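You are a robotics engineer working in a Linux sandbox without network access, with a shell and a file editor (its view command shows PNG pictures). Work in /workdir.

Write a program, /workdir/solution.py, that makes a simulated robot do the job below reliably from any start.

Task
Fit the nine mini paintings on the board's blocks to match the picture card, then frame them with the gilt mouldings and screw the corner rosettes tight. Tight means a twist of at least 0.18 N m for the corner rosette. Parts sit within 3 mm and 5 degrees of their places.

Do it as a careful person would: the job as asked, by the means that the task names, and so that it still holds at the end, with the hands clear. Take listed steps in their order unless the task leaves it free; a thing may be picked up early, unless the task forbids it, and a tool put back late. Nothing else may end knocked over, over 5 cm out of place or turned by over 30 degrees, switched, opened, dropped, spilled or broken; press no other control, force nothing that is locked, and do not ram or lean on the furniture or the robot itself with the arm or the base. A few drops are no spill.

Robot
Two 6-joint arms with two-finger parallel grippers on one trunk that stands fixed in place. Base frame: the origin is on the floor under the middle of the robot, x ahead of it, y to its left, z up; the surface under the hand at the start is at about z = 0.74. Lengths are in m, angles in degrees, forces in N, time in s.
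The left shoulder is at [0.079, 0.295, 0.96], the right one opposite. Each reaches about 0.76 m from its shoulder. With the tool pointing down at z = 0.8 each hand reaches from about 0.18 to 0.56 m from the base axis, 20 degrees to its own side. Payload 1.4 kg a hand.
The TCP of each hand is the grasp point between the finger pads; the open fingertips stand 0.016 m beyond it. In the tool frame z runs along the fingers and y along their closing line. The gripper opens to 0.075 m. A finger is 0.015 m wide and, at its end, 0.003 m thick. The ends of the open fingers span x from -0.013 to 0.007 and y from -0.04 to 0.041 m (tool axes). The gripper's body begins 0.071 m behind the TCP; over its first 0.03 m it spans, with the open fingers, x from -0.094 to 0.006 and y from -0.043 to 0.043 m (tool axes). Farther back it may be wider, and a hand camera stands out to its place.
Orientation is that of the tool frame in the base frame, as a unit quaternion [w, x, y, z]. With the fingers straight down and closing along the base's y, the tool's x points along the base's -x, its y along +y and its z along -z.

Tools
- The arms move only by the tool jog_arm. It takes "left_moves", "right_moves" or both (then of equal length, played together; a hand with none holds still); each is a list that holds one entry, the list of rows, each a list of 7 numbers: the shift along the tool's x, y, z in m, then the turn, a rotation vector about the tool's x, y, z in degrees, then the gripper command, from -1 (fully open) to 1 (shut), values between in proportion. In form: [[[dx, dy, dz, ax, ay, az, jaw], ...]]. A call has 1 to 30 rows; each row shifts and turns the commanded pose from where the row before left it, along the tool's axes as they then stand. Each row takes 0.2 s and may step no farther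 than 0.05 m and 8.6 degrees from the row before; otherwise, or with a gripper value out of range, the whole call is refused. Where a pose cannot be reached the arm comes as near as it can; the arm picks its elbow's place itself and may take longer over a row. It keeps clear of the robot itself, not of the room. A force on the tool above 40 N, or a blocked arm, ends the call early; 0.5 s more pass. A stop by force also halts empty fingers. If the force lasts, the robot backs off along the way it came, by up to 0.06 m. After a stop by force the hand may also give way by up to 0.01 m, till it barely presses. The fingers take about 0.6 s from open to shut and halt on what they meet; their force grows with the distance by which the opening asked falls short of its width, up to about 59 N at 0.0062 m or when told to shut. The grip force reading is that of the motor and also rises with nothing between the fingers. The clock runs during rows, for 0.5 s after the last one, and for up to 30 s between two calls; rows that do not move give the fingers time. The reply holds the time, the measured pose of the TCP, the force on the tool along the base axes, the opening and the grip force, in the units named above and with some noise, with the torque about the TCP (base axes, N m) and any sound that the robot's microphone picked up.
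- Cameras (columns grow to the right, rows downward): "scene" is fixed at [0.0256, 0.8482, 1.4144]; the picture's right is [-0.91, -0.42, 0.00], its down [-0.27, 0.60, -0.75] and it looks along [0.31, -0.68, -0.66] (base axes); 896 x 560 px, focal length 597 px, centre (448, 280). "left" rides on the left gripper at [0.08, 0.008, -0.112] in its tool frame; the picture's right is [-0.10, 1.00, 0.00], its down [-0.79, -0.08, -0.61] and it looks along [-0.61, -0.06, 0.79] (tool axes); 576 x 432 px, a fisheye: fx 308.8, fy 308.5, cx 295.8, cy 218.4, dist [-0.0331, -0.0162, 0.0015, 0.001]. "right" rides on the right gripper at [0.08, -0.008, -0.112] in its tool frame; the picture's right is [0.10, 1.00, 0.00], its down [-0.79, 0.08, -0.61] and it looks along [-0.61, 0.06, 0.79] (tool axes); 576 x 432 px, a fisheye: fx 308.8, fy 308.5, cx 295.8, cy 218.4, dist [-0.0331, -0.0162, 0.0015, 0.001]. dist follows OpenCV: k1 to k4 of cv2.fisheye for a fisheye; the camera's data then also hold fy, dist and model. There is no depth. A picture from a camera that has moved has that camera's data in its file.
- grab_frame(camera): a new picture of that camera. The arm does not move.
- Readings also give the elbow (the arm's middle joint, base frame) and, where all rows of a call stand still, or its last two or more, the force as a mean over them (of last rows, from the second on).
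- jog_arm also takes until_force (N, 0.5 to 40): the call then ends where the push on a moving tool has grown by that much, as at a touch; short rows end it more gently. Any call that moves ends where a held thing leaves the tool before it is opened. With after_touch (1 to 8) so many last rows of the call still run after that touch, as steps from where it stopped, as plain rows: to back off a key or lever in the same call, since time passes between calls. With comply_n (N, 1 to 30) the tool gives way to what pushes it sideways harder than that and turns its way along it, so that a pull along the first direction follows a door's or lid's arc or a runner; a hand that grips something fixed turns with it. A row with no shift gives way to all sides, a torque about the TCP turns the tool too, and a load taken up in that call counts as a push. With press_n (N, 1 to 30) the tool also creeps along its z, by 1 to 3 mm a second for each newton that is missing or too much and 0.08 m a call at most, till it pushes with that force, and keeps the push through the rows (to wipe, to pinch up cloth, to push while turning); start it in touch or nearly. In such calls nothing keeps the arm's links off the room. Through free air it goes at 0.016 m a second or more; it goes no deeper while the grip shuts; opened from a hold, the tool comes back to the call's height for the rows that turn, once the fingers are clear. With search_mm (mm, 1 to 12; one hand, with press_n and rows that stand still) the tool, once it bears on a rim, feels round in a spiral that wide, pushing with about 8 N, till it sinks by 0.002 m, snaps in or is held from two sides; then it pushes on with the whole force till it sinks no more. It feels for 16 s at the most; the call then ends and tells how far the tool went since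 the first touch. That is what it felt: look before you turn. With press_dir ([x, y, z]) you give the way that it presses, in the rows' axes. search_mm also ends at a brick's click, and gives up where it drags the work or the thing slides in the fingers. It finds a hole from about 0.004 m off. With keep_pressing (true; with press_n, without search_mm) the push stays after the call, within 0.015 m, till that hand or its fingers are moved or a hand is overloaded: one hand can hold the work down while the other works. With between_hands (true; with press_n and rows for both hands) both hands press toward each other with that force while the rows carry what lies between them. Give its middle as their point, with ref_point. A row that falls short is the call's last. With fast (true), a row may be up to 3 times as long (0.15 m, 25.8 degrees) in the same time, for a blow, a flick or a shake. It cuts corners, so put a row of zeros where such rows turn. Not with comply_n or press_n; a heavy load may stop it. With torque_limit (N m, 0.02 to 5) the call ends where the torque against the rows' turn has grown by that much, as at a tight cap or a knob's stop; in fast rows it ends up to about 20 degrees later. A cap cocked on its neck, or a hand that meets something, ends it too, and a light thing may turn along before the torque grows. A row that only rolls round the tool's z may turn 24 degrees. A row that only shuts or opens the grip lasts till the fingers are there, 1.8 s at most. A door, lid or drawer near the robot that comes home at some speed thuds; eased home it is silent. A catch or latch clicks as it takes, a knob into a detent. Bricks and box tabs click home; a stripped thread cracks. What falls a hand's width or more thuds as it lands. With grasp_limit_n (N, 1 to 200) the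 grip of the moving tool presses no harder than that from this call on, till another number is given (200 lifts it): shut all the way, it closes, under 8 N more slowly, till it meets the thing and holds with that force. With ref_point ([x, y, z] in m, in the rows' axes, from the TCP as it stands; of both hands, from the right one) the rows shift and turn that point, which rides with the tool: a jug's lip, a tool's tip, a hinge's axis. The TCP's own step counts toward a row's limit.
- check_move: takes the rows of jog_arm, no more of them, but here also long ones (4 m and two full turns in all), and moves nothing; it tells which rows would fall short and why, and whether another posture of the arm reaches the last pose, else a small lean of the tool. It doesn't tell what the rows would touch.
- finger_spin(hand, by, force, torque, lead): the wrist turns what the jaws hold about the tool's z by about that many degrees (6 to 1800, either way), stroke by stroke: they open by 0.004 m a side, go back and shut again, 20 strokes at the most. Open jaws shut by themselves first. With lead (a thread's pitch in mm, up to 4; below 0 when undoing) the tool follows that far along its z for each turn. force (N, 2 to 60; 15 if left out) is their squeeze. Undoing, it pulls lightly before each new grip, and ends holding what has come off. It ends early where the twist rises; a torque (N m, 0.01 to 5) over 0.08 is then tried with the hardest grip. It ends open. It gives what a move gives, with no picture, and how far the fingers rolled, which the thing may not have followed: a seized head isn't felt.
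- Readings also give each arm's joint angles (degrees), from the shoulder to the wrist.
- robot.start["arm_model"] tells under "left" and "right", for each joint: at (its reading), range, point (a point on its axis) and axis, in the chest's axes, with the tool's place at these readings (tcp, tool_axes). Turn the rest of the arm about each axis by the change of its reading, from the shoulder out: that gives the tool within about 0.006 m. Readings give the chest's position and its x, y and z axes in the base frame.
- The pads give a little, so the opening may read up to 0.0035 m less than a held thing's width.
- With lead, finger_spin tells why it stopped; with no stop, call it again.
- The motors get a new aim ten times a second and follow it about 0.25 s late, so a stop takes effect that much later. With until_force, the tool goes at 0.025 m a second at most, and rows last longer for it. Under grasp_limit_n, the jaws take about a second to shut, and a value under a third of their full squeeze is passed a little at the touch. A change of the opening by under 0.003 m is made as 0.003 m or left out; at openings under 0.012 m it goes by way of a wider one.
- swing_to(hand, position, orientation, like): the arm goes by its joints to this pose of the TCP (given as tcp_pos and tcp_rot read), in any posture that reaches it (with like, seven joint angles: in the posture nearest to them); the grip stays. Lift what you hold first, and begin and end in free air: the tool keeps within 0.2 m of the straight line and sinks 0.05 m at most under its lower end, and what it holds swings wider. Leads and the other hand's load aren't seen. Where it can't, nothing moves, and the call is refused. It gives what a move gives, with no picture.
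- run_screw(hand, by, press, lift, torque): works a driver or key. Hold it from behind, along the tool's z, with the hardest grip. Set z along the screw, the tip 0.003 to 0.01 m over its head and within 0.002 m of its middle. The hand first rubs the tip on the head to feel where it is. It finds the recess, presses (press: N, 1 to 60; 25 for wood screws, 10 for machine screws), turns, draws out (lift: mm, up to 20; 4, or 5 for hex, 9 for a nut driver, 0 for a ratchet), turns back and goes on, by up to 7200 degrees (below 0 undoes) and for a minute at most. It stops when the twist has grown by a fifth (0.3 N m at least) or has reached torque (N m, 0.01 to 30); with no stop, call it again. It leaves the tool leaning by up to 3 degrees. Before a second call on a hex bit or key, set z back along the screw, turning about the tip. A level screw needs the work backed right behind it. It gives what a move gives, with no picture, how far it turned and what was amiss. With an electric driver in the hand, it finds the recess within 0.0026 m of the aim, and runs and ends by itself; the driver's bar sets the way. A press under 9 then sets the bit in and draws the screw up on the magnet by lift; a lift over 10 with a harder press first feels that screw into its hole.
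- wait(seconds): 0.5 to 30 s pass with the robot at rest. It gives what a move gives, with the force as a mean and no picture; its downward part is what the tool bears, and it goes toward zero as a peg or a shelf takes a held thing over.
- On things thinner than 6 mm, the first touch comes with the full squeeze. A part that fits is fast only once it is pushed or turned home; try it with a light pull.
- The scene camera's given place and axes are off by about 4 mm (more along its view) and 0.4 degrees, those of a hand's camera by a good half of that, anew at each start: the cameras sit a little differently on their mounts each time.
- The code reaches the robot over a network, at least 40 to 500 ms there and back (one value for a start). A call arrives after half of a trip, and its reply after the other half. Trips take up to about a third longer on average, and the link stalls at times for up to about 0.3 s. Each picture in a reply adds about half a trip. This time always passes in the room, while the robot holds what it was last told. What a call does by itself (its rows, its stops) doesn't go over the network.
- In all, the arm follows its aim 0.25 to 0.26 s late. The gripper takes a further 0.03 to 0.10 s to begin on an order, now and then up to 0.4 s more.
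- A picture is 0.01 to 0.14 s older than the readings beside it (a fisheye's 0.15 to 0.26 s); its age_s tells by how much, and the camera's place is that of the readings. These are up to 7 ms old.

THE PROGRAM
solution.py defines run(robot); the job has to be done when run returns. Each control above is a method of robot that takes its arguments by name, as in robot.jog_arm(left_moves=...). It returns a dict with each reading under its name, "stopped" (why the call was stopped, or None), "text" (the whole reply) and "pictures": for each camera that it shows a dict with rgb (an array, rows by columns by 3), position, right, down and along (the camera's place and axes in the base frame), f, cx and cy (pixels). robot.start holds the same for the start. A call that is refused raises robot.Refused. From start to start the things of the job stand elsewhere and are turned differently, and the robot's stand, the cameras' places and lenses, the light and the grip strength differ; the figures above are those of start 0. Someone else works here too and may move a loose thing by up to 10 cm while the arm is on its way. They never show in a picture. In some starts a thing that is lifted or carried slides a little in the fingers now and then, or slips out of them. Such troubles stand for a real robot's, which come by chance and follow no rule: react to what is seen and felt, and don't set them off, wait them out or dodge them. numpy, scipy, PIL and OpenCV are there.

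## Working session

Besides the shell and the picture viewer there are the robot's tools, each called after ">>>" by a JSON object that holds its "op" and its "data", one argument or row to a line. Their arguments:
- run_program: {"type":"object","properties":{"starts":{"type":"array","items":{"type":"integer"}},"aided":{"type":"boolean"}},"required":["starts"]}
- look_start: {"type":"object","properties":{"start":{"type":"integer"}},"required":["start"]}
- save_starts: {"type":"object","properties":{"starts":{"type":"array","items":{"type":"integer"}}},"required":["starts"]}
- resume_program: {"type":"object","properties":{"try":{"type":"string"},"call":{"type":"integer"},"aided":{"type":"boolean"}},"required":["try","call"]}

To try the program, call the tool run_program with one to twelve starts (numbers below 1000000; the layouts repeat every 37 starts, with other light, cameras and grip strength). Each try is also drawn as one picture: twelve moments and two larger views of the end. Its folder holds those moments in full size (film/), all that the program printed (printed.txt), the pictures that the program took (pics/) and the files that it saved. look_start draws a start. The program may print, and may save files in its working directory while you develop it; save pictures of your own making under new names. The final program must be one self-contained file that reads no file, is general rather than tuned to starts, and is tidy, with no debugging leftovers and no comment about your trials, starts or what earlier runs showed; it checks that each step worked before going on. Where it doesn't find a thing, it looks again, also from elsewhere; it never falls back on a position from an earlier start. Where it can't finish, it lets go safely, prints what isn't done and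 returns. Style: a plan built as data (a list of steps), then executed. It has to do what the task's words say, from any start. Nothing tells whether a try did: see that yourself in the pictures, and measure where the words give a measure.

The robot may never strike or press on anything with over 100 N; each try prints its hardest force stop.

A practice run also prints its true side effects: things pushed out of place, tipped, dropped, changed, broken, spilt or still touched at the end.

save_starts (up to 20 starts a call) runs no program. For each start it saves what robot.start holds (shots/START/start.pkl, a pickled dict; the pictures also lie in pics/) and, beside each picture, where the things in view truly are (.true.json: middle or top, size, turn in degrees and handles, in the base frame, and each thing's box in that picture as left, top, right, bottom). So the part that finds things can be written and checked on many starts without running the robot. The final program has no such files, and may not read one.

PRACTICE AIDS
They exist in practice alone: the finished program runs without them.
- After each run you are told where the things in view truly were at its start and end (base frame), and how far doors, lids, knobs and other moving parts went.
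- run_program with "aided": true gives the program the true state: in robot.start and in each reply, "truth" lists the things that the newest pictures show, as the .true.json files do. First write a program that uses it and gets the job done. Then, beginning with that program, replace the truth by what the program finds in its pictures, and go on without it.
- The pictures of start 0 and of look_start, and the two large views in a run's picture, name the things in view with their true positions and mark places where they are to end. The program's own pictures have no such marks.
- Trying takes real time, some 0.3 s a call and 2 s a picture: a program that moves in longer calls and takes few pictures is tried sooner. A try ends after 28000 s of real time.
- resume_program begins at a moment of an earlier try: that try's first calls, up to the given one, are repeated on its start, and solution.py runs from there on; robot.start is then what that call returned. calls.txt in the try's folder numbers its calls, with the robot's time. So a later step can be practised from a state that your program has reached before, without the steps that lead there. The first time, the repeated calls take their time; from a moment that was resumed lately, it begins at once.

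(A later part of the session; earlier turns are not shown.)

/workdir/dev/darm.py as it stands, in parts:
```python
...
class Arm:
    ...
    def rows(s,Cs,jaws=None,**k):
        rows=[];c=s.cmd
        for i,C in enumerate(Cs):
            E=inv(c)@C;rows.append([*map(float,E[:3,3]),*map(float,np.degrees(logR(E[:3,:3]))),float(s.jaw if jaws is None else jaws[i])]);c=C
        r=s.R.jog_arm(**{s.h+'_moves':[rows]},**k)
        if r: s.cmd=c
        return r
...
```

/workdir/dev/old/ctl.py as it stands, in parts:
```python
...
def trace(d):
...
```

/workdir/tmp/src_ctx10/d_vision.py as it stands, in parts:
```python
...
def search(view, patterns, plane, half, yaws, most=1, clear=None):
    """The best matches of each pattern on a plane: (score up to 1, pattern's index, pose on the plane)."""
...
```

```bash
cd /workdir && cat src/h_job.py
```

```text
# ------------------------------------------------------------------------------------------ job

# Hand poses of the left arm (x, y, z, heading, tilt); the right arm mirrors them.
SURVEY = [(0.42, 0.50, 0.98, 90, 0), (0.44, 0.32, 0.98, 90, 0), (0.42, 0.40, 0.98, 0, 25), (0.30, 0.40, 0.98, 0, 0),
          (0.44, 0.28, 0.98, -90, 0), (0.32, 0.12, 0.98, 0, 0), (0.40, 0.10, 0.98, 0, 20), (0.36, 0.10, 1.0, 0, 45),
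          (0.48, 0.12, 0.98, 0, 45)]
PARKED = (0.2, 0.47, 0.98, 45, 0)
MOST_TOUCHES, MOST_STROKES = 18, 18
SEEN_OFF = shift(0.9 * MM)  # a held rosette looks this much farther from the camera than its hole is
GRIP_HEIGHT = 0.0315  # of the fingertips on a started rosette, in the board's frame: any lower, they sweep the mouldings out
LIGHT_PULL = 3  # N
PLAY = 2 * MM  # left between mouldings and studs at first: a rosette that snaps onto its stud jolts the board
TWIST_RISE, TIGHT = 0.15, 0.38  # N m; TIGHT leaves room for the error of the reading


def mirrored(arm, x, y, z, heading, tilt):
    return stance(x, y * arm.side, z, heading * arm.side, tilt)


class Job:
    """The robot's skills for this job."""

    def __init__(self, robot):
        self.robot, self.scene = robot, Scene()
        self.arms = [Arm(robot, "left"), Arm(robot, "right")]
        self.first_views = [View(arm, robot.start["pictures"][arm.name]) for arm in self.arms]
        self.random, self.doubt = np.random.default_rng(0), 0.0

    def room(self, without=None):
        return Room(self.scene, self.arms, without)

    def choose(self, efforts, otherwise):
        """The index of the least effort; the more often a step has failed, the more chance has a say."""
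        if not np.isfinite(efforts).any():
            raise Setback(otherwise)
        return np.unravel_index((efforts + self.doubt * self.random.random(np.shape(efforts))).argmin(), np.shape(efforts))

    # ---- moving and looking

    def park(self, arm):
        if norm(place_of(arm.hand) - place_of(mirrored(arm, *PARKED))) > 0.04:
            arm.follow(self.room().way(arm, mirrored(arm, *PARKED)))

    def travel(self, arm, goal):
        self.park(self.arms[arm is self.arms[0]])
        arm.follow(self.room().way(arm, goal), rest=2)

    def look(self, arm):
        if arm.joints[2] < STEADY_ELBOW + 20 * DEG:
            arm.pause(1)
        picture = self.robot.grab_frame(camera=arm.name)["pictures"][arm.name]
        arm.read_camera(picture)
        return View(arm, picture)

    def look_from(self, arm, hand):
        self.travel(arm, hand)
        return self.look(arm)

    def look_at(self, part):
        """Looks at a fitted part from where it shows well, and measures the board."""
        room, choices, efforts = self.room(), [], []
        for view in self.first_views:
            hands = room.viewpoints(view.arm, part.pose)
            if len(hands):
                choices += [(view.arm, hand) for hand in hands]
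                efforts += list(room.view_efforts(view, hands, part))
        arm, hand = choices[self.choose(efforts, "there is nowhere to look from")[0]]
        arm.opening = FULLY_OPEN
        view = self.look_from(arm, hand)
        self.see_board(view)
        return view

    def nearest_arm(self, pose):
        return self.arms[int(pose[1, 3] < 0)]

    def get_to_know(self, arm):
        """Looks over an arm's side of the table and calibrates the arm. Returns its views and the board's pose."""
        arm.opening = FULLY_OPEN
        views = [self.look_from(arm, mirrored(arm, *pose)) for pose in SURVEY]
        arm.fingertips = find_fingertips(views)
        board, sightings = search_bare_board(views)
        board, _ = calibrate(arm, sightings, board)
        board_views = [self.look_from(arm, hand) for hand in self.room().outlooks(arm, board, 7)]
        for _ in range(2):
            board, agreeing = recalibrate(arm, views + board_views, board)
        if agreeing < 7:
            raise Setback(f"the views of the {arm.name} hand do not agree")
        return views, board

    def survey(self):
        """Calibrates the arms, reads the card and finds the parts."""
        scene = self.scene
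        views, boards = zip(*(self.get_to_know(arm) for arm in self.arms))
        scene.board = boards[1]
        if miss(*boards)[0] < 0.018:
            scene.board = boards[0] @ motion(step_of(inv(boards[0]) @ boards[1]) / 2)
            for arm, board in zip(self.arms, boards):
                arm.frame = scene.board @ inv(board) @ arm.frame
        scene.board_home = scene.board
        self.read_card([view for some in views for view in some[-2:]][::-1])
        views = views[0] + views[1]
        scene.set_table(views)
        scene.working_pose = self.room().working_pose()
        scene.parts = scene.paintings + [Part(kind, shape) for kind, shape in [(MOULDING, MOULDING_SHAPE), (ROSETTE, ROSETTE_SHAPE)] * 4]
        scene.search_parts(views, scene.parts)

    def read_card(self, views):
        card = next((card for card in (sight_card(view, search_card(view)) for view in views) if card is not None), None)
        if card is None:
            raise Setback("the card is not in sight")
        self.scene.set_card(card)
        arm = self.nearest_arm(card)
        for aside in (0, 0.07, -0.07):
            if len(read_artworks(views, card)) < len(CELLS):
                hand = stance(min(card[0, 3] - 0.2, 0.5), card[1, 3] + aside, 1.03, 0, 45)
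                views.append(self.look_from(arm, shift(min(arm.solve(hand)[1] - 0.02, 0)) @ hand))
        arts = read_artworks(views, card)
        if len(arts) < len(CELLS):
            raise Setback("the card's picture is not seen whole")
        self.scene.paintings = [Part(PAINTING, painting_shape(art)) for art in arts]

    def find(self, part):
        """Looks for a part around where it was last, and then all over the table. If it stands on edge, it is tipped over."""
        tour = [(arm, mirrored(arm, *pose)) for arm in self.arms[::1 if part.kind is PAINTING else -1] for pose in SURVEY]
        for near in (self.scene.board, part.last_known):
            if near is not None:
                arm = self.nearest_arm(near)
                tour = [(arm, hand) for hand in self.room().outlooks(arm, near, 3)] + tour
        views = []
        for arm, hand in tour:
            arm.opening = FULLY_OPEN
            views.append(self.look_from(arm, hand))
            self.scene.review(views[-1])
            if part.pose is not None:
                return
        if (standing := self.scene.search_standing(views)) is not None:
            part.lose(standing)
            self.tip_over(standing @ HEADINGS[::len(HEADINGS) // 2])
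        if part.pose is None:
            raise Setback(f"a {part.kind.name} is not to be found")

    def see_board(self, view, within=np.inf):
        """Measures the board in a view; it has to lie within some distance of where it was."""
        before = self.scene.board
        if not (self.scene.sight_board(view) or self.scene.search_board(view)):
            raise Setback("the board is not where it was")
        if miss(self.scene.board, before)[0] > within:
            raise Setback("the board has been moved")

    # ---- carrying

    def lower(self, arm, hand, within):
        """Lowers the hand gently to a pose. Returns whether it came near enough in height."""
        for extra in (0, 3 * MM):
            arm.go(shift(z=-extra) @ hand, stride=5 * MM, rest=2, free=False)
            if miss(arm.hand, hand)[1] < within:
                return True
        return False

    def descend(self, arm, hand, locate):
        """Goes down to a hand pose; on the way, locate(view) tells that pose anew."""
        hand = locate(self.look_from(arm, shift(z=HOVER) @ hand))
        arm.go(shift(z=0.02) @ hand, stride=0.015)
        arm.settle(shift(z=0.02) @ hand, 1.5 * MM)
        hand = locate(self.look(arm))
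        arm.settle(shift(z=0.02) @ hand, 1.5 * MM)
        if not self.lower(arm, hand, 4 * MM):
            raise Setback("the fingers met something")
        arm.settle(hand, 1.2 * MM)

    def grasp(self, arm, hand, width, locate):
        arm.opening = width + 0.014
        self.descend(arm, hand, locate)
        arm.grip(0)
        if abs(arm.gap - width + 1 * MM) > 2.5 * MM:
            raise Setback("the fingers did not close on the part")

    def see_part(self, view, part):
        """Measures a loose part anew, and searches the view for it if it has been moved."""
        guess = part.pose
        flat = guess[2, 3] < TABLE + 6 * MM and lean_of(guess) < 3 * DEG
        found = self.scene.sight(view, part, levelled(guess) if flat else guess, 7 * MM, 3 * MM, (1 if flat else 3) * DEG)
        if found:
            part.pose = levelled(found.pose) if flat else found.pose
        else:
            part.lose()
            self.scene.review(view)
        if part.pose is not None and part.kind is ROSETTE:
            part.pose = part.pose @ turn(Z, yaw_of(guess) - yaw_of(part.pose))
        if part.pose is None or miss(part.pose, guess)[0] > 0.02 or miss(part.pose, guess)[2] > 12 * DEG:
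            raise Setback(f"the {part.kind.name} is not where it was")

    def take(self, hop):
        """Grasps a part and lifts it. A rosette that lies face down is pinched high, so that it can pivot."""
        arm, part, width = hop.arm, hop.part, hop.part.kind.width
        grasp = shift(z=5 * MM * (part.face_down and part.kind is ROSETTE)) @ hop.grasp

        def locate(view):
            self.see_part(view, part)
            hand, room = part.pose @ grasp, self.room(part)
            if not arm.reaches(hand, -3 * MM):
                raise Setback(f"the {part.kind.name} lies out of this grasp's reach")
            arm.opening = width + next((play for play in (0.014, 0.009)
                                        if not room.meets(apply(hand, hand_cloud(width + play + 2 * MM)), 0)), 0.006)
            return hand

        part.pose = part.pose @ turn(Z, yaw_of(hop.source) - yaw_of(part.pose))
        self.grasp(arm, hop.source @ grasp, width, locate)
        arm.held, arm.load = part, inv(arm.hand) @ part.pose
        part.lose()
        arm.go(shift(z=HOVER) @ arm.hand, stride=0.015, rest=2)
        self.see_load(self.look(arm))

    def see_load(self, view):
        """Measures how the part sits in the hand. Returns whether the picture shows that."""
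        arm, part = view.arm, view.arm.held
        if arm.gap < part.kind.width - 5 * MM:
            raise Setback(f"the {part.kind.name} has slipped from the fingers")
        if part.kind is ROSETTE and self.scene.over_board(view.hand):
            found = fit_held(view, GEM, arm.load, 1.5 * MM, 1e-5, 1e-4)
        else:
            found = fit_held(view, part.shape, arm.load, 1.5 * MM, 1 * MM, (1 if part.kind is MOULDING else 3) * DEG)
            if found.support < 0.85:
                moved = fit_held(view, part.shape, arm.load, 6 * MM, 3.5 * MM, 12 * DEG)
                moved = fit_held(view, part.shape, inv(view.hand) @ moved.pose, 1.5 * MM, 1 * MM, 3 * DEG)
                found = moved if moved.support > max(0.85, found.support + 0.1) else found
        seen = found.support > (0.8 if part.kind is MOULDING else 0.65)
        if seen:
            arm.load = inv(view.hand) @ found.pose
        return seen

    def let_go(self, arm, aside=np.eye(4)):
        """Opens the fingers a little and lifts the hand off the part, with some shift aside."""
        part = arm.held
        part.pose, arm.held = arm.hand @ arm.load, None
        arm.go(arm.hand, free=False)
        arm.grip(part.kind.width + 7 * MM)
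        arm.go(aside @ shift(z=0.015) @ arm.hand, stride=5 * MM, rest=0, free=False)
        arm.go(shift(z=HOVER - 0.01) @ arm.hand, stride=0.015, rest=2)

    def lay_down(self, arm, spot):
        self.see_load(self.look_from(arm, shift(z=HOVER) @ spot @ inv(arm.load)))
        hand = spot @ inv(arm.load)
        arm.go(shift(z=0.015) @ hand, stride=0.015)
        if not self.lower(arm, shift(z=-2 * MM) @ hand, 7 * MM):
            raise Setback("the spot on the table is not free")
        self.let_go(arm)

    def push(self, part, contact, length):
        """Pushes a part along the table with the shut fingers, from a contact on its rim."""
        before, run = part.pose, shift(np.array([-RUN_UP, length]))
        index, grasp = self.choose(self.room(part).efforts(FINGER, contact @ run).sum(0), f"the {part.kind.name} lies out of reach")
        arm, grasp, contact = self.arms[index], FINGER.grasps[grasp], inv(levelled(before)) @ contact

        def locate(view):
            self.see_part(view, part)
            return shift(z=0.015) @ levelled(part.pose) @ contact @ run[0] @ grasp

        arm.opening = 0
        self.descend(arm, shift(z=0.015) @ levelled(before) @ contact @ run[0] @ grasp, locate)
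        start, end = levelled(part.pose) @ contact @ run @ grasp
        part.lose(end)
        arm.go(start, end, stride=5 * MM, rest=2, free=False)
        self.look_around(arm)

    def look_around(self, arm):
        """Lifts the empty hand and looks where things have got to."""
        arm.go(shift(z=0.03) @ arm.hand, stride=0.01, free=False)
        arm.opening, hands = FULLY_OPEN, self.room().viewpoints(arm, arm.hand)
        efforts = norm(arm.solve(hands)[0] - arm.joints, axis=1) + 3 * lean_of(hands)
        self.scene.review(self.look_from(arm, hands[self.choose(efforts, "there is nowhere to look from")]))

    def tip_over(self, spots):
        """Sweeps the shut fingers through one of these poses, along its x, above what lies flat."""
        runs = spots[:, None] @ shift(np.array([-0.035, 0.035]), 0, 0.019)
        way, index, grasp = self.choose([self.room().efforts(FINGER, run).sum(0) for run in runs], "a part stands out of reach")
        arm, (start, end) = self.arms[index], runs[way] @ FINGER.grasps[grasp]
        arm.opening = 0
        self.travel(arm, shift(z=HOVER) @ start)
        arm.go(start, end, stride=8 * MM, free=False)
        self.look_around(arm)

    def turn_over(self, part):
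        """Stands a part on its edge and draws it on over that edge, while it pivots in a light grip."""
        def spots_in(room):
            spots, efforts = room.spots(part, near, self.random, widened(room.charts[0], 0.03))
            efforts = efforts.reshape(*efforts.shape[:2], -1, len(TILTS))
            efforts = efforts + efforts[..., -1:] + np.where(np.equal(TILTS, TILTS[0]), 0, np.inf)
            return spots, efforts.reshape(*efforts.shape[:2], -1)

        near, width = part.pose, part.kind.width
        hop = self.fetch([part], spots_in)
        arm, spot = hop.arm, levelled(hop.target @ hop.grasp)
        x, z = np.array([(0.6, 0.6, -0.2), (0.5, 0.5, 0.35)]) * width + np.array([(20, 0, -10), (10, -10, -8)]) * MM
        start, *path = spot @ stance(x, 0, z, 0, TILTS[-1])
        self.travel(arm, shift(z=0.02) @ start)
        try:
            arm.grip(0, grasp_limit_n=5)
            arm.go(start, *path, stride=3 * MM, rest=2, free=False)
< truncated lines 300-373 >
...art, keep_clear=0):
        near = part.pose
        hop = self.fetch([part], lambda room: room.spots(part, near, self.random, keep_clear))
        self.lay_down(hop.arm, hop.target)

    def clear_board(self):
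        """Takes a stray part off the board, unless it proves to sit in its place."""
        part = self.scene.strays()[0]
        part.place = self.scene.place_near(part)
        if part.place is None or not self.is_home(part):
            part.place = None
            self.put_aside(part)

    # ---- the board

    def board_is_at(self, pose, within, within_angle):
        aside, _, angle = miss(self.scene.board, pose)
        return aside < within and angle < within_angle

    def board_suits(self):
        scene = self.scene
        if scene.fitted():
            return scene.is_complete() or np.isfinite(self.room().framing_effort(scene.board))
        return self.board_is_at(scene.working_pose, 8 * MM, 3 * DEG)

    def board_is_back(self):
        return self.board_is_at(self.scene.board_home, 0.04, 24 * DEG)

    def return_board(self):
        """Slides the board back to near where it stood."""
        scene, off = self.scene, inv(self.scene.board_home) @ self.scene.board
        scene.part_at(PAINTING_PLACES[4]).checked = False
        self.slide_board(scene.board_home @ upright(*0.02 * unit(place_of(off)[:2]), 0, np.clip(yaw_of(off), -15 * DEG, 15 * DEG)), 0.01)

    def pull_board(self):
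        """Slides the board within reach, after clearing its way."""
        scene = self.scene
        path = widened(paint(blank(), apply(np.array([scene.board, scene.working_pose]), BOARD[0].hull).reshape(-1, 3), 1), 8 * MM)
        for part in scene.loose():
            if part.pose is not None and at(path, part.hull).any():
                self.put_aside(part, widened(path, 0.015))
        self.slide_board(scene.working_pose, 4 * MM)

    def slide_board(self, goal, within):
        """Slides the board by its middle, with the fingers closing along the way if they can."""
        scene = self.scene
        handle = MIDDLE_PAINTING if scene.part_at(PAINTING_PLACES[4]) else MIDDLE_BLOCK
        efforts = self.room().efforts(handle, scene.board[None], fingers=False)[0]
        efforts += abs((scene.board @ handle.grasps)[:, :3, X] @ unit(place_of(goal) - place_of(scene.board)))
        efforts += self.room().efforts(handle, goal[None], fingers=False)[0]
        index, grasp = self.choose(efforts, "the board is out of reach")
        arm, grasp = self.arms[index], handle.grasps[grasp]

        def locate(view):
            self.see_board(view, 0.02)
            return levelled(scene.board) @ grasp

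        self.grasp(arm, scene.board @ grasp, handle.width, locate)
        grasp = inv(levelled(scene.board)) @ arm.hand
        arm.haul(goal @ grasp, within)
        scene.set_board(levelled(arm.hand @ inv(grasp)))
        arm.grip(handle.width + 8 * MM)
        arm.go(shift(z=HOVER + 0.02) @ arm.hand, stride=0.01, rest=2)
        self.see_board(self.look(arm))
        if miss(scene.board, goal)[0] > within + 8 * MM:
            raise Setback("the board did not come along")

    # ---- fitting

    def bring(self, parts, place):
        """Brings one of these parts over its place. Returns the arm and the place, turned as the part will be."""
        hop = self.fetch(parts, lambda room: room.fitting(parts[0].kind, self.scene.board, place, FIRST_TURN))
        if hop.part.face_down:
            raise Setback(f"the {hop.part.kind.name} lies face down")
        place = place @ turn(Z, np.round(yaw_of(inv(self.scene.board @ place) @ hop.target) / (15 * DEG)) * 15 * DEG)
        self.travel(hop.arm, raised(self.scene.board @ place, TABLE + 0.055) @ inv(hop.arm.load))
        self.see_work(hop.arm)
        return hop.arm, place

    def see_work(self, arm):
        """Measures the held part and the board in one picture. Returns the part's pose in the board's frame."""
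        view, load = self.look(arm), arm.load
        self.see_load(view)
        self.see_board(view, 0.03)
        if lean_of(inv(load) @ arm.load) > 10 * DEG:
            raise Setback(f"the {arm.held.kind.name} has swung in the fingers")
        return inv(self.scene.board) @ view.hand @ arm.load

    def hand_for(self, arm, pose):
        """The hand's pose that puts the held part at a pose in the board's frame."""
        return self.scene.board @ pose @ inv(arm.load)

    def align(self, arm, pose, within):
        """Holds the part at a pose over the board, going by sight."""
        for _ in range(3):
            arm.go(self.hand_for(arm, pose), stride=0.01)
            arm.settle(self.hand_for(arm, pose), within)
            aside, above, angle = miss(self.see_work(arm), pose)
            if aside < 1.5 * within and abs(above) < 2.5 * MM and angle < 1.5 * DEG:
                return

    def steer(self, arm, pose, arrived, tries, firm=(1, 1, 0)):
        """Slides the held part toward a pose by sight. The aim leads it ever more against friction where it is
        firm (1), gives way where it is soft (-1), and hunts about if that does not do. Returns whether it has arrived."""
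        lead, firm, seen = np.zeros(3), np.array(firm), inv(self.scene.board) @ arm.hand @ arm.load
        for count in range(tries):
            error = place_of(inv(pose) @ seen)
            lead = np.clip(np.where(firm < 0, error, lead - firm * error * (count > 0)), -7 * MM, 7 * MM)
            hunt = self.random.normal(0, 1.2 * MM, 3) * abs(firm) * (count > 2)
            arm.go(self.hand_for(arm, pose @ shift(*lead + hunt)), stride=4 * MM, rest=2, free=False)
            seen = self.see_work(arm)
            if arrived(seen):
                return True
        return False

    def leave_fitted(self, arm, place, aside=np.eye(4)):
        """Lets go of a part and makes sure that it sits in its place."""
        part = arm.held
        self.let_go(arm, aside)
        part.place, part.pose = place, self.scene.board @ place
        view = self.look(arm)
        if not self.scene.sight_board(view) or part.kind is MOULDING or not self.scene.sits(view, part):
            self.check(part)

    def fit_painting(self, place):
        arm, _ = self.bring([part for part, its in zip(self.scene.paintings, PAINTING_PLACES) if its is place], place)
        for _ in range(3):
            self.align(arm, shift(z=0.012) @ place, 0.8 * MM)
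            if self.steer(arm, place, lambda seen: miss(seen, place)[1] < 3 * MM, 6):
                return self.leave_fitted(arm, place)
        raise Setback("the painting does not go onto its block")

    def lay_moulding(self, place):
        """Lowers a moulding beside its studs, slides it in till its mitres centre it, and sets it down with some play."""
        def gap(seen):
            return (inv(place) @ seen)[1, 3]

        arm, _ = self.bring(self.scene.loose(MOULDING), place)
        beside = np.clip(arm.solve(self.hand_for(arm, place))[1] - 0.01, 8 * MM, 0.016)
        outside = 0.03 if self.scene.rosettes_on(place) else beside
        self.align(arm, place @ shift(0, outside, 0.032), 1.5 * MM)
        for out in sorted({outside, beside}, reverse=True):
            self.align(arm, place @ shift(0, out, 4 * MM), 1 * MM)
        self.steer(arm, place @ shift(0, -1 * MM, 2 * MM), lambda seen: gap(seen) < 0.8 * MM, 5, (-1, 1, 0.5))
        self.steer(arm, place @ shift(0, PLAY, -3 * MM), lambda seen: abs(gap(seen) - PLAY) < 0.9 * MM, 5, (-1, 1, 0))
        if np.greater(miss(inv(self.scene.board) @ arm.hand @ arm.load, place)[:2], (7 * MM, 5 * MM)).any():
            raise Setback("the moulding does not go between its studs")
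        self.leave_fitted(arm, place, shift(*(self.scene.board @ place)[:3, Y] * -1.5 * MM))

    def touch(self, arm, pose):
        """Sets the held rosette down lightly at a pose over the board. Returns the height at which it stops."""
        hover = shift(z=5.5 * MM) @ pose
        arm.go(shift(z=5 * MM) @ arm.hand, self.hand_for(arm, hover), stride=4 * MM)
        self.see_work(arm)
        arm.settle(self.hand_for(arm, hover), (1.2 * MM, 1.2 * MM, 3 * MM), 2)
        arm.go(self.hand_for(arm, shift(z=-4.5 * MM) @ pose), stride=3 * MM, rest=2, free=False)
        return (arm.hand @ arm.load)[2, 3] + FLEX * arm.force[Z]

    def is_fast(self, arm):
        """Pulls lightly at the held rosette. Returns whether its thread holds it."""
        start = arm.hand
        for rise in np.arange(2, 11, 2) * MM:
            arm.go(shift(z=rise) @ start, rest=2, free=False)
            if arm.force[Z] < -LIGHT_PULL or miss(arm.hand, start)[1] > 3 * MM:
                break
        return arm.force[Z] < -LIGHT_PULL

    def start_rosette(self, place):
        """Feels for the top of a stud, tries the rosette on it until it sinks lower than that, and turns it onto the thread."""
        self.scene.doubt_all()
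        arm, top = self.bring(self.scene.loose(ROSETTE), place)
        felt = np.mean([self.touch(arm, top @ shift(0, aside)) for aside in (-5 * MM, 5 * MM)])
        level, sight = (self.scene.board @ top)[2, 3], place_of(inv(arm.load) @ arm.mount())
        arm.load = arm.load @ shift(*(level - felt) * sight / sight[Z])
        for count in range(MOST_TOUCHES):
            aside = self.random.normal(0, min(count / 4, 1) * MM, 2)
            if self.touch(arm, top @ SEEN_OFF @ shift(*aside)) < level + 0.45 * SUNK:
                turned = top @ turn(Z, np.linspace(0, -FIRST_TURN, 13)) @ SEEN_OFF
                arm.go(*self.hand_for(arm, shift(z=-4.5 * MM) @ turned), rest=2, free=False)
                if self.is_fast(arm):
                    return self.leave_fitted(arm, place)
        raise Setback("the rosette does not go onto its stud")

    def resists(self, arm):
        """Turns the gripped rosette on in small steps, far enough for the fingers to settle between its lobes.
        Returns whether the twist shows it to be tight."""
        centre, twists = shift(*place_of(arm.hand)), []
        for hand in centre @ turn(Z, np.arange(-2, -41, -2) * DEG) @ inv(centre) @ arm.hand:
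            arm.go(hand, rest=3, free=False)
            twists.append(arm.torque[Z])
            if max(twists) > TIGHT or len(twists) > 4 and max(twists) < TWIST_RISE:
                break
        return max(twists) > TIGHT

    def stroke(self, arm, hands, gently):
        """Grips a started rosette and turns it along these hand poses. Returns whether it resists."""
        arm.settle(shift(z=0.012) @ hands[0], 4 * MM)
        if not self.lower(arm, hands[0], 6 * MM):
            raise Setback("the fingers met something")
        arm.settle(hands[0], (3 * MM, 3 * MM, 1.2 * MM), 6)
        arm.grip(0)
        if abs(arm.gap - ROSETTE.width + 1.5 * MM) > 2.5 * MM:
            raise Setback("the fingers did not close on the rosette")
        if miss(arm.hand, hands[0])[1] < -2 * MM:
            return False
        if not gently:
            with suppress(Setback):
                arm.go(*hands[1:], free=False, torque_limit=TWIST_RISE)
                return False
        return self.resists(arm)

    def tighten(self, place):
        """Screws a started rosette down, stroke by stroke, until it has resisted in two grips running."""
        scene, part = self.scene, self.scene.part_at(place)
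        scene.doubt_all()
        heading, index, grasp = self.choose(self.room(part).fitting(ROSETTE, scene.board, place)[1], "the rosette is out of reach")
        arm, over, resisted = self.arms[index], shift(z=0.012), False
        grasps = HEADINGS[heading] @ turn(Z, np.linspace(0, -STROKE, 25)) @ ROSETTE.grasps[grasp]
        arm.opening = ROSETTE.width + 0.02
        self.travel(arm, over @ scene.board @ place @ shift(z=0.01) @ grasps[0])
        for _ in range(MOST_STROKES):
            view = self.look(arm)
            self.see_board(view, 0.02)
            if not scene.sits(view, part):
                self.check(part)
                raise Setback("the rosette is not where the hand expects it")
            hands = levelled(scene.board @ shift(*place_of(inv(scene.board) @ part.pose)[:2], GRIP_HEIGHT - ROSETTE.depth)) @ grasps
            resists = self.stroke(arm, hands, gently=resisted)
            arm.go(arm.hand, free=False)
            arm.grip(ROSETTE.width + 0.02)
            if resists and resisted:
                part.tight = True
                return arm.go(shift(z=HOVER) @ arm.hand, stride=0.01, free=False)
            arm.go(over @ arm.hand, over @ hands[0], rest=2)
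            resisted = resists
        raise Setback("the rosette does not get tight")

    # ---- checking

    def nudge(self, part, along, play):
        """Pushes a moulding in from outside with the shut fingers, so far from its middle, and leaves it some play."""
        scene, outside, inside = self.scene, part.place @ shift(along, 0.03), part.place @ shift(along, 0.012 + 2 * play)
        index, grasp = self.choose(self.room().efforts(NUDGE, (scene.board @ outside)[None])[0], "the moulding is out of reach")
        arm, grasp = self.arms[index], NUDGE.grasps[grasp]
        arm.opening = 0
        self.see_board(self.look_from(arm, shift(z=HOVER) @ scene.board @ outside @ grasp), 0.02)
        start = scene.board @ outside @ grasp
        if self.lower(arm, start, 4 * MM):
            arm.go(scene.board @ inside @ grasp, stride=3 * MM, rest=2, free=False)
        arm.go(start, shift(z=HOVER) @ start, stride=0.01, free=False)

    def is_home(self, part):
        """Looks, if need be from several sides, whether a part sits in its place; nudges a moulding that has crept out."""
        play = PLAY * bool(self.scene.loose(ROSETTE))
        for count in range(6):
            view = self.look_at(part)
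            if part.kind is not MOULDING and self.scene.sits(view, part):
                return True
            if part.kind is MOULDING and (gaps := self.scene.gaps(view, part)) is not None:
                out = (gaps > (1 + 0.3 * count) * MM + 1.75 * play) & ~self.scene.clamped_ends(part)
                if out.any():
                    self.nudge(part, 0.6 * MOULDING_ENDS[out, X].mean(), play)
                    continue
                if np.hypot(gaps.mean(), np.ptp(gaps) / 2) < 2.7 * MM + 1.75 * play:
                    return True
            self.doubt += 1
        return False

    def check(self, part):
        """A part that does not sit in its place counts as loose again; a moulding under rosettes only if it is found beside the board."""
        place = part.place
        part.checked = self.is_home(part)
        if not part.checked:
            part.lose()
            if part.kind is MOULDING and self.scene.rosettes_on(place):
                with suppress(Setback):
                    self.find(part)
                if part.pose is None or self.scene.over_board(part.pose):
                    part.place, part.pose = place, self.scene.board @ place
            raise Setback(f"the {part.kind.name} does not sit in its place")
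```

```bash
cd /workdir && sed -n 298,376p src/h_job.py; cat src/i_plan.py
```

```text
            arm.grip(0, grasp_limit_n=5)
            arm.go(start, *path, stride=3 * MM, rest=2, free=False)
            arm.go(arm.hand, free=False)
        finally:
            arm.held = None
            part.lose(spot)
            arm.grip(FULLY_OPEN, grasp_limit_n=200)
        self.look_around(arm)
        if part.pose is None:
            self.tip_over(spot[None] @ shift(0.3 * width) @ turn(Z, np.pi))

    def fetch(self, parts, goals_in):
        """Takes the part that is easiest to bring to a goal. If need be, it pushes the part into the clear first,
        or changes grasp or hand on the table. Returns the last hop, with the part in hand."""
        for count in range(7):
            hops = []
            for part in parts:
                if part.pose is None:
                    self.find(part)
                room = self.room(part)
                hops.append(room.next_hop(part, goals_in(room), room.spots(part, part.pose, self.random),
                                          lambda shape: self.doubt * self.random.random(shape)))
            hop = min(hops, key=lambda hop: hop.effort)
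            part, room = hop.part, self.room(hop.part)
            taking = room.efforts(part.kind, turns_of(part.kind, levelled(part.pose))).min() + self.doubt * (count == 0)
            if taking > 3 and not self.scene.over_board(part.pose):
                contacts, efforts = room.pushes(part)
                if efforts.min() + 1.5 < taking:
                    length, contact = self.choose(efforts, "")
                    self.push(part, contacts[contact], PUSHES[length])
                    continue
            if np.isinf(hop.effort):
                raise Setback(f"no grasp leads the {part.kind.name} to its place")
            self.take(hop)
            if hop.final:
                return hop
            self.lay_down(hop.arm, hop.target)
        raise Setback("the part does not get nearer to its place")

    def withdraw(self, arm):
        """Lifts a hand into free air, or, where the robot's body is in the way, up and away from that."""
        try:
            arm.go(raised(arm.hand, TABLE + 0.07), stride=0.015, free=False)
        except Setback:
            arm.go(shift(0.05, 0, 0.04) @ arm.hand, stride=0.1, free=False)
        arm.reset_aim()

    def recover(self):
        """Brings the hands into free air and empties them."""
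        for arm in self.arms:
            arm.pause(0.5)
            if arm.held and arm.gap < arm.held.kind.width - 5 * MM:
                arm.held.lose(arm.hand @ arm.load)
                arm.held = None
            if arm.held and arm.held.kind is ROSETTE and self.scene.over_board(arm.hand) and self.is_fast(arm):
                self.let_go(arm)
            if not arm.held and arm.opening < arm.gap - 2 * MM:
                arm.grip(arm.gap + 6 * MM)
            self.withdraw(arm)
            if arm.held:
                self.see_load(self.look(arm))
                spots, _ = self.room().spots(arm.held, arm.hand, self.random)
                hands = spots @ inv(arm.load)
                efforts = self.room().hand_efforts(arm, hands, hand_cloud(arm.gap + 6 * MM))
                efforts += norm(arm.solve(hands)[0] - arm.joints, axis=1) / 2
                if np.isinf(efforts.min()):
                    raise Setback(f"there is no spot for the {arm.held.kind.name}")
                self.lay_down(arm, spots[efforts.argmin()])

    def find_lost(self):
        self.find(next(part for part in self.scene.loose() if part.pose is None))

    def turn_face_up(self):
        self.turn_over(next(part for part in self.scene.loose() if part.face_down))

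    def put_aside(self, part, keep_clear=0):
        near = part.pose
        hop = self.fetch([part], lambda room: room.spots(part, near, self.random, keep_clear))
        self.lay_down(hop.arm, hop.target)
# ----------------------------------------------------------------------------------------- plan

MOST_FAILURES = 8


@dataclass(eq=False)
class Step:
    """A step of the plan. Steps of one stage may be taken in any order; a step that comes undone is taken again.
    The job ends when a vital step has failed too often."""
    stage: int
    name: str
    action: object
    is_done: object
    vital: bool = True
    failures: int = 0


def make_plan(job):
    scene = job.scene

    def each(stage, name, places, action, is_done, vital=True):
        return [Step(stage, f"{name} {number}", partial(action, place), partial(is_done, place), vital)
                for number, place in enumerate(places, 1)]

    def check(place):
        job.check(scene.part_at(place))

    def has(quality):
        return lambda place: getattr(scene.part_at(place), quality, False)

    return [Step(0, "read the card and find the parts", job.survey, lambda: scene.parts),
            Step(1, "find lost parts", job.find_lost, lambda: all(part.pose is not None for part in scene.parts)),
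            Step(2, "clear the board", job.clear_board, lambda: not scene.strays()),
            Step(3, "turn parts face up", job.turn_face_up, lambda: not any(part.face_down for part in scene.parts)),
            Step(4, "bring the board within reach", job.pull_board, job.board_suits),
            *each(5, "fit painting", PAINTING_PLACES, job.fit_painting, scene.part_at),
            *each(6, "lay moulding", MOULDING_PLACES, job.lay_moulding, scene.part_at),
            *each(7, "check moulding", MOULDING_PLACES, check, has("checked"), vital=False),
            *each(8, "start rosette", ROSETTE_PLACES, job.start_rosette, scene.part_at),
            *each(9, "tighten rosette", ROSETTE_PLACES, job.tighten, has("tight")),
            *each(10, "check painting", PAINTING_PLACES, check, has("checked"), vital=False),
            *each(10, "check rosette", ROSETTE_PLACES, check, has("checked"), vital=False),
            Step(11, "slide the board back", job.return_board, job.board_is_back, vital=False)]


def next_step(plan):
    """Of the earliest stage's steps that are still to do, the one that has failed least; or None."""
    for _, steps in groupby(plan, key=lambda step: step.stage):
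        waiting = [step for step in steps if (step.vital or step.failures < MOST_FAILURES / 2) and not step.is_done()]
        if waiting:
            return min(waiting, key=lambda step: step.failures)
    return None


def attempt(job, name, action):
    """Returns whether an action went through."""
    try:
        action()
        return True
    except (Setback, job.robot.Refused) as setback:
        print(f"{name}: {setback}")
        return False


def execute(job, plan):
    while (step := next_step(plan)) and step.failures < MOST_FAILURES:
        job.doubt = 0.5 * step.failures
        if not attempt(job, step.name, step.action) and not any(attempt(job, "recover", job.recover) for _ in range(5)):
            break
        step.failures += not step.is_done()


def run(robot):
    job = Job(robot)
    plan = make_plan(job)
    execute(job, plan)
    for arm in job.arms:
        attempt(job, "clear the hands", partial(job.park, arm))
    undone = [step.name for step in plan if not (job.scene.parts and step.is_done())]
    print("Not done: " + "; ".join(undone) if undone else "Done.")
```

```bash
cd /workdir && cat dev/build.py dev/runner.py dev/tr.sh; cat dev/ed.py; ls runs | tail -20
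```

```text
"""build.py [dev [resume_ck] [patch_module]]"""
import sys;sys.path.insert(0,'/workdir/dev')
from lab import source
s=source();a=sys.argv[1:]
if a:
    ck=a[1] if len(a)>1 and a[1]!='-' else None;pm=a[2] if len(a)>2 else None
    s+=f"\n\nimport sys;sys.path.insert(0,'/workdir/dev')\nimport runner\nplain_run=run\n"+(f"from {pm} import patch\n" if pm else "patch=None\n")+f"run=runner.wrap_run(globals(),{ck!r},patch)\n"
open('/workdir/solution.py','w').write(s);compile(s,'s','exec');print(len(s.splitlines()),'lines')
"""dev wrapper: traces skills, logs calls, writes checkpoints. Used as: solution.py = source + 'from runner import wrap; run=wrap(globals())'"""
import pickle,time,os,json,traceback,functools,sys
import numpy as np
np.set_printoptions(precision=1,suppress=True,linewidth=220)
class Stop(Exception): pass
class Rec:
    def __init__(s,robot,n=0):
        s.robot=robot;s.start=robot.start;s.Refused=robot.Refused;s.n=n;s.clock=0;s.f=open('calls.pkl','wb');s.pics=0;s.truth=robot.start.get('truth');s.last=robot.start
    def __getattr__(s,name):
        if name.startswith('__'): raise AttributeError(name)
        def f(**k):
            s.n+=1;r=getattr(s.robot,name)(**k);rr={a:b for a,b in r.items() if a!='pictures'};s.clock=r.get('clock',s.clock)
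            if name=='grab_frame': s.pics+=1
            else: s.last=r
            if 'truth' in r: s.truth=r['truth']
            pickle.dump((s.n,name,k,rr),s.f);s.f.flush()
            if r.get('stopped') or any('sound' in a or 'reach' in a for a in r) or name in('finger_spin',): s.log('  !',name,r['text'].replace('\n',' | ')[:700] if name=='finger_spin' else [(a,r[a]) for a in r if a=='stopped' or 'sound' in a or 'reach' in a])
            return r
        return f
def wrap_run(G,resume=None,patch=None):
    def run(robot):
        np=G['np'];inv=np.linalg.inv;MM=.001;DEG=np.pi/180;out=open('trace.txt','w');t0=time.time();depth=[0]
        R=Rec(robot)
        def log(*a): print('%4d %6.1f'%(R.n,R.clock),' '*depth[0],*a,file=out,flush=True)
        R.log=log;G['log']=log
        fmt=G['fmt']=lambda T:np.round(G['step_of'](T)/([MM]*3+[DEG]*3),1)
        def desc(T): return '(%.3f %.3f %.3f h%.0f t%.0f)'%(*T[:3,3],G['yaw_of'](T)/DEG,np.degrees(np.arcsin(T[2,0]))*1)
        def hook(cls,name,after=None,before=None):
            o=getattr(cls,name)
            def f(*a,**k):
                if before: log(name,*before(*a,**k));depth[0]+=1
                try: r=o(*a,**k)
                finally:
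                    if before: depth[0]-=1
                if after: log(name,*after(r,*a,**k))
                return r
            setattr(cls,name,f)
        Job,Scene,Arm,View=G['Job'],G['Scene'],G['Arm'],G['View']
        ofit=G['fit_within'];last=[None]
        def fit(*a,**k): last[0]=ofit(*a,**k);return last[0]
        G['fit_within']=fit;q=lambda:'n%d s%.2f'%(last[0].count,last[0].support)
        os.makedirs('views',exist_ok=True);olook=Job.look
        def look(s,a):
            v=olook(s,a);v.n=R.n
            pickle.dump(dict(arm=a.name,joints=a.joints,gap=a.gap,cal=a.calibration,frame=a.frame,mount=a.given_mount,load=a.load if a.held else None,held=s.scene.parts.index(a.held) if a.held else None,board=s.scene.board,
                parts=[(p.pose,p.place) for p in s.scene.parts],lens={k:x for k,x in v.lens.items() if k!='rgb'},png=G['cv2'].imencode('.png',v.lens['rgb'])[1]),open('views/%d.pkl'%R.n,'wb'))
            return v
        Job.look=look
        hook(Job,'take',before=lambda s,h:(h.arm.name,h.part.kind.name,s.scene.parts.index(h.part),'from',desc(h.source@h.grasp),'to',desc(h.target@h.grasp),'final' if h.final else 'stage','e%.1f'%h.effort))
        hook(Job,'lower',after=lambda r,s,a,h,w:(fmt(inv(h)@a.hand),r));hook(Job,'grasp',after=lambda r,s,a,h,w,l:('gap',a.gap))
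        LL=[];osl=Job.see_load
        def see_load(s,v):
            r=osl(s,v);LL[:]=[fmt(v.arm.load)[[0,2]],'p%.1f'%(np.arctan2(v.arm.load[0,2],v.arm.load[2,2])/DEG),q().split()[1]] if r else ['-']
            if sys._getframe(1).f_code.co_name!='see_work': log('see_load',*LL)
            return r
        Job.see_load=see_load
        hook(Job,'see_work',after=lambda r,s,a:(fmt(inv(min(G['PAINTING_PLACES'] if a.held.kind.name=='painting' else G['MOULDING_PLACES'] if a.held.kind.name=='moulding' else G['ROSETTE_PLACES'],key=lambda p:np.linalg.norm((p-r)[:2,3])))@r),'B',fmt(s.scene.board)[[0,1,5]],q(),'F',a.force,'L',*LL))
        hook(Job,'steer',before=lambda *a,**k:());hook(Job,'is_fast',after=lambda r,s,a:(r,'Fz',a.force[2],'z%.1f'%((inv(s.scene.board)@a.hand@a.load)[2,3]/MM-33.5)));hook(Job,'touch',after=lambda r,s,a,p:('%.1f'%((r-(s.scene.board@p)[2,3])/MM),'kin',fmt(inv(s.hand_for(a,p))@a.hand)[:3],'Fz',a.force[2]))
        hook(Job,'lay_down',before=lambda s,a,T:(desc(T),))
        hook(Job,'find',before=lambda s,p:(p.kind.name,))
        hook(Job,'slide_board',before=lambda s,g,w:(desc(s.scene.board),desc(g)),after=lambda r,s,g,w:(desc(s.scene.board),))
        hook(Arm,'haul',before=lambda a,g,w:(desc(a.hand),'to',desc(g)),after=lambda r,a,g,w:(fmt(inv(g)@a.hand),'gap',a.gap))
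        osend=Arm.send
        def send(a,aims,**k):
            r=osend(a,aims,**k)
            if sys._getframe(1).f_code.co_name=='haul': log('step',desc(a.hand),'lean%.1f'%(G['lean_of'](a.hand)/DEG),'F',a.force,'gap',a.gap)
            return r
        Arm.send=send
        hook(Job,'push',before=lambda s,p,c,l:(p.kind.name,desc(p.pose),desc(c),'%.2f'%l),after=lambda r,s,p,c,l:(None if p.pose is None else desc(p.pose),))
        hook(Job,'turn_over',before=lambda s,p:(p.kind.name,desc(p.pose)),after=lambda r,s,p:(None if p.pose is None else desc(p.pose),p.face_down))
        hook(Job,'tip_over',before=lambda s,p:(desc(p[0]),))
        hook(Job,'get_to_know',after=lambda r,s,a:(a.name,desc(r[1]),a.fingertips is not None,a.calibration/([DEG]*6+[MM]*3+[DEG]*2+[MM]*3+[DEG]*3)))
        hook(Job,'survey',after=lambda r,s:([None if p.pose is None else desc(p.pose) for p in s.scene.parts],))
        hook(Job,'nudge',before=lambda s,p,x,pl:('%.2f'%x,pl));hook(Job,'stroke',after=lambda r,s,a,h,gently:(r,'z%.1f'%((inv(s.scene.board)@a.hand)[2,3]/MM),'turned %.0f'%((G['yaw_of'](inv(a.hand)@h[0])/DEG+30)%360-30),'T',a.torque[2],'F',a.force,'gap',a.gap))
        hook(Job,'look_at',after=lambda r,s,p:(r.arm.name,desc(r.hand),'eye',fmt(inv(p.pose)@r.camera)[:3].round(),q()))
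        hook(Scene,'gaps',after=lambda r,s,v,p:(None if r is None else r/MM,q()))
        hook(Scene,'sits',after=lambda r,s,v,p:(r,fmt(inv(s.board@p.place)@last[0].pose),q(),'B',fmt(s.board)[[0,1,2,5]]))
        osight=Scene.sight
        def sight(s,v,p,g,*a,**k):
            r=osight(s,v,p,g,*a,**k)
            if sys._getframe(1).f_code.co_name not in('<listcomp>','identify','see_load','sits'): log(' sight',p.kind.name,*(('OK',fmt(inv(g)@r.pose),'n%d s%.2f'%(r.count,r.support)) if r else ('FAIL',fmt(inv(g)@last[0].pose),q())))
            return r
        Scene.sight=sight
        if resume: R.start=pickle.load(open('/workdir/shots/0/start.pkl','rb'))
        job=Job(R)
        if resume:
            ck=pickle.load(open(resume(robot) if callable(resume) else resume,'rb'));R.n=ck['n'];restore(G,job,ck)
        if resume: dump(G,job,R.n)
        oatt=G['attempt'];bad=[];LIMIT=G.setdefault('LIMIT',[22])
        def attempt(j,name,action):
            if j.scene.parts and not any(a.held for a in j.arms): dump(G,j,R.n)
            if len(bad)>LIMIT[0] and name not in('recover','clear the hands'): raise Stop()
            log('=====',name,'real %.0f cpu %.0f'%(time.time()-t0,time.process_time()))
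            def act():
                try: action()
                except (G['Setback'],R.Refused) as e: log('SETBACK',repr(e));bad.append(e);depth[0]=0;raise
            return oatt(j,name,act)
        G['attempt']=attempt;G['Job']=lambda r:job;G['JobClass']=Job
        try:
            if patch: patch(G,job,R)
            G['plain_run'](R)
        except Stop: log('STOPPED');print('dev stop')
        except Exception: log(traceback.format_exc());print(traceback.format_exc()[-900:])
        log('END real %.0f cpu %.0f pics %d'%(time.time()-t0,time.process_time(),R.pics))
    return run
def places(G): return G['PAINTING_PLACES']+G['MOULDING_PLACES']+G['ROSETTE_PLACES']
def dump(G,j,n):
    S=j.scene;P=places(G);os.makedirs('ck',exist_ok=True)
    if not os.path.exists('ck/maps.npz'): np.savez_compressed('ck/maps.npz',off_table=S.off_table,card_relief=S.card_relief)
    pickle.dump(dict(n=n,maps=os.path.abspath('ck/maps.npz'),arms=[{k:v for k,v in a.__dict__.items() if k not in('robot','picture')} for a in j.arms],
        scene={k:v for k,v in S.__dict__.items() if k not in('parts','paintings','off_table','card_relief')},
        parts=[dict({k:v for k,v in p.__dict__.items() if k not in('kind','front','place')},kind=p.kind.name,art=p.front[0].colour,place=next((i for i,x in enumerate(P) if x is p.place),None)) for p in S.parts]),open('ck/%d.pkl'%n,'wb'))
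def restore(G,j,ck):
    S=j.scene;P=places(G);S.__dict__.update(ck['scene']);S.__dict__.update(np.load(ck['maps']));S.parts=[]
    for a,d in zip(j.arms,ck['arms']): a.__dict__.update(d)
    for d in ck['parts']:
        d=dict(d);k=d.pop('kind').upper();art=d.pop('art');pl=d.pop('place')
        p=G['Part'](G[k],G['painting_shape'](art) if k=='PAINTING' else G[k+'_SHAPE']);p.__dict__.update(d);p.place=None if pl is None else P[pl];S.parts.append(p)
    S.paintings=S.parts[:9]
    if S.board_home is None: S.board_home=G['upright'](.50,.03,.74,.3)
    if S.working_pose is None and G.get('WANT_WP',True):
        ps,S.parts=S.parts,[];S.working_pose=j.room().working_pose();S.parts=ps
#!/bin/bash
# tr.sh RUN FROM TO : compact trace
awk -v a=${2:-0} -v b=${3:-99999} '$1>=a && $1<=b' /workdir/runs/$1/trace.txt | sed -E 's/^ *([0-9]+) +[0-9.]+ /\1/; s/ +/ /g; s/\[ /[/g; s/ \]/]/g; s/ real [0-9]+ cpu [0-9]+//' | cut -c1-${4:-150}
def sub(f,a,b):
    f='/workdir/'+f;s=open(f).read();assert s.count(a)==1,(f,s.count(a),a);open(f,'w').write(s.replace(a,b))
def span(f,a,b,new):
    """replace from the start of a up to (not including) b; b None = end"""
    f='/workdir/'+f;s=open(f).read();assert s.count(a)==1,(f,s.count(a),a);i=s.index(a);j=len(s) if b is None else s.index(b,i+1);open(f,'w').write(s[:i]+new+s[j:])
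036_start1074
037_start1074
038_start1037
038_start1074
038_start1111
038_start1148
039_start2008
039_start2009
040_start2008
041_start13
041_start14
041_start15
041_start16
041_start17
041_start18
041_start19
041_start2008
042_start17
043_start2008
044_start17
```

```bash
cd /workdir && cp -r src tmp/src_ctx11 && python - <<'E'
import re,glob,numpy as np
for f in sorted(glob.glob('runs/04[01]_*/trace.txt')+glob.glob('runs/03[0-8]_*/trace.txt')):
    step=None;rows={}
    for l in open(f):
        if '=====' in l: step=re.search(r'===== (\w+ \w+)',l).group(1) if re.search(r'===== (\w+ \w+)',l) else None
        m=re.search(r'sits (True|False) \[([^\]]*)\]',l)
        if m and step in('fit painting','check painting'):
            v=np.array(m.group(2).split(),float);rows.setdefault(step,[]).append((m.group(1)=='True',*v))
    if 'check painting' in rows:
        for k,r in rows.items():
            r=np.array(r);ok=r[:,0]>0
            print(f[5:-10],k,len(r),'z ok: %.1f..%.1f'%(r[ok,3].min(),r[ok,3].max()),'xy %.1f'%np.hypot(r[ok,1],r[ok,2]).max(),'bad:',[tuple(np.round(x[[1,2,3,6]],1)) for x in r[~ok]][:6])
E
```

```text
030_start9 check painting 9 z ok: 0.3..2.0 xy 0.9 bad: []
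031_start27 fit painting 9 z ok: 0.0..0.9 xy 0.6 bad: []
031_start27 check painting 9 z ok: -0.0..1.4 xy 1.2 bad: []
031_start6 fit painting 9 z ok: -0.1..1.5 xy 0.6 bad: []
031_start6 check painting 9 z ok: 0.5..2.1 xy 0.7 bad: []
033_start2 fit painting 9 z ok: 0.3..1.2 xy 0.7 bad: []
033_start2 check painting 9 z ok: -0.6..0.9 xy 1.2 bad: []
033_start20 fit painting 9 z ok: -0.2..0.7 xy 0.7 bad: []
033_start20 check painting 9 z ok: -1.5..0.7 xy 1.0 bad: []
033_start22 fit painting 9 z ok: 1.2..2.0 xy 1.1 bad: []
033_start22 check painting 9 z ok: 0.8..2.4 xy 1.7 bad: []
033_start23 fit painting 9 z ok: 0.3..1.0 xy 0.7 bad: []
033_start23 check painting 9 z ok: -0.9..1.9 xy 1.1 bad: []
033_start32 fit painting 9 z ok: 0.0..1.2 xy 0.8 bad: []
033_start32 check painting 9 z ok: 0.4..2.1 xy 1.3 bad: []
033_start9 fit painting 9 z ok: 0.6..1.7 xy 1.3 bad: []
033_start9 check painting 13 z ok: 0.8..2.5 xy 0.8 bad: [(np.float64(-0.3), np.float64(-0.6), np.float64(2.6), np.float64(-0.1)), (np.float64(-0.2), np.float64(-0.8), np.float64(2.9), np.float64(-0.0)), (np.float64(-0.7), np.float64(-0.2), np.float64(2.6), np.float64(-1.6)), (np.float64(-0.6), np.float64(-0.3), np.float64(2.6), np.float64(-1.6))]
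035_start3 fit painting 13 z ok: 0.6..2.1 xy 1.1 bad: [(np.float64(-0.6), np.float64(-1.2), np.float64(2.8), np.float64(-0.3)), (np.float64(-0.7), np.float64(-0.9), np.float64(2.9), np.float64(-0.1)), (np.float64(-0.6), np.float64(-1.4), np.float64(2.5), np.float64(-0.5)), (np.float64(-0.3), np.float64(-1.5), np.float64(3.2), np.float64(-0.1))]
035_start3 check painting 10 z ok: -0.2..2.4 xy 1.6 bad: []
035_start4 fit painting 9 z ok: 0.4..1.6 xy 1.1 bad: []
035_start4 check painting 11 z ok: -0.1..2.3 xy 0.9 bad: [(np.float64(0.2), np.float64(0.3), np.float64(0.2), np.float64(0.3))]
035_start5 fit painting 8 z ok: 0.2..0.9 xy 0.9 bad: []
035_start5 check painting 10 z ok: 0.2..1.6 xy 1.0 bad: []
035_start7 fit painting 9 z ok: 0.2..0.9 xy 0.6 bad: []
035_start7 check painting 10 z ok: -0.9..1.3 xy 1.2 bad: []
035_start8 fit painting 9 z ok: 0.9..2.2 xy 1.7 bad: []
035_start8 check painting 17 z ok: 0.8..2.4 xy 1.4 bad: [(np.float64(-0.4), np.float64(-0.2), np.float64(2.9), np.float64(0.3)), (np.float64(-0.4), np.float64(-0.4), np.float64(2.8), np.float64(0.4)), (np.float64(-1.1), np.float64(0.2), np.float64(2.7), np.float64(0.3)), (np.float64(-0.3), np.float64(-1.2), np.float64(3.0), np.float64(-0.5)), (np.float64(-0.8), np.float64(-0.9), np.float64(2.8), np.float64(-0.7)), (np.float64(-0.9), np.float64(-1.1), np.float64(3.3), np.float64(-0.7))]
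041_start13 fit painting 11 z ok: 0.7..2.5 xy 1.2 bad: [(np.float64(-0.6), np.float64(-0.7), np.float64(2.5), np.float64(-0.0))]
041_start13 check painting 19 z ok: 0.7..2.5 xy 0.8 bad: [(np.float64(0.0), np.float64(-0.2), np.float64(2.9), np.float64(-0.2)), (np.float64(0.0), np.float64(-0.8), np.float64(2.8), np.float64(-0.3)), (np.float64(-0.0), np.float64(-0.2), np.float64(2.8), np.float64(-0.1)), (np.float64(-0.0), np.float64(-0.1), np.float64(2.8), np.float64(-0.1)), (np.float64(-0.1), np.float64(-0.0), np.float64(2.7), np.float64(-0.1)), (np.float64(0.3), np.float64(-0.7), np.float64(2.6), np.float64(-0.4))]
041_start14 fit painting 9 z ok: 0.4..1.1 xy 0.7 bad: []
041_start14 check painting 10 z ok: -1.3..1.1 xy 1.3 bad: []
041_start15 fit painting 9 z ok: 0.5..1.4 xy 0.8 bad: []
041_start15 check painting 10 z ok: 0.7..2.0 xy 0.8 bad: []
041_start16 fit painting 9 z ok: 0.4..1.0 xy 0.7 bad: []
041_start16 check painting 9 z ok: -0.5..1.4 xy 1.0 bad: []
041_start18 fit painting 10 z ok: 0.2..0.6 xy 0.6 bad: []
041_start18 check painting 17 z ok: -0.5..0.9 xy 0.9 bad: [(np.float64(-3.3), np.float64(-2.2), np.float64(1.4), np.float64(-6.9)), (np.float64(-3.0), np.float64(-4.6), np.float64(1.2), np.float64(-5.3)), (np.float64(-1.3), np.float64(-3.0), np.float64(-0.7), np.float64(0.9)), (np.float64(-2.4), np.float64(-2.6), np.float64(-0.6), np.float64(0.3)), (np.float64(-2.2), np.float64(-1.9), np.float64(1.0), np.float64(-4.6)), (np.float64(-0.2), np.float64(-3.4), np.float64(2.8), np.float64(-1.7))]
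041_start19 fit painting 9 z ok: 0.6..1.5 xy 1.0 bad: []
041_start19 check painting 10 z ok: 0.7..2.0 xy 0.7 bad: []
041_start2008 fit painting 10 z ok: 0.7..1.6 xy 1.5 bad: []
041_start2008 check painting 18 z ok: -0.1..2.5 xy 1.5 bad: [(np.float64(-0.5), np.float64(-0.1), np.float64(2.7), np.float64(0.4)), (np.float64(-3.1), np.float64(-1.0), np.float64(2.2), np.float64(4.4)), (np.float64(-2.8), np.float64(-1.3), np.float64(3.0), np.float64(5.1)), (np.float64(-2.4), np.float64(-2.3), np.float64(3.1), np.float64(4.5)), (np.float64(-1.1), np.float64(-9.1), np.float64(4.1), np.float64(1.2)), (np.float64(-1.0), np.float64(-6.0), np.float64(3.8), np.float64(-0.1))]
```

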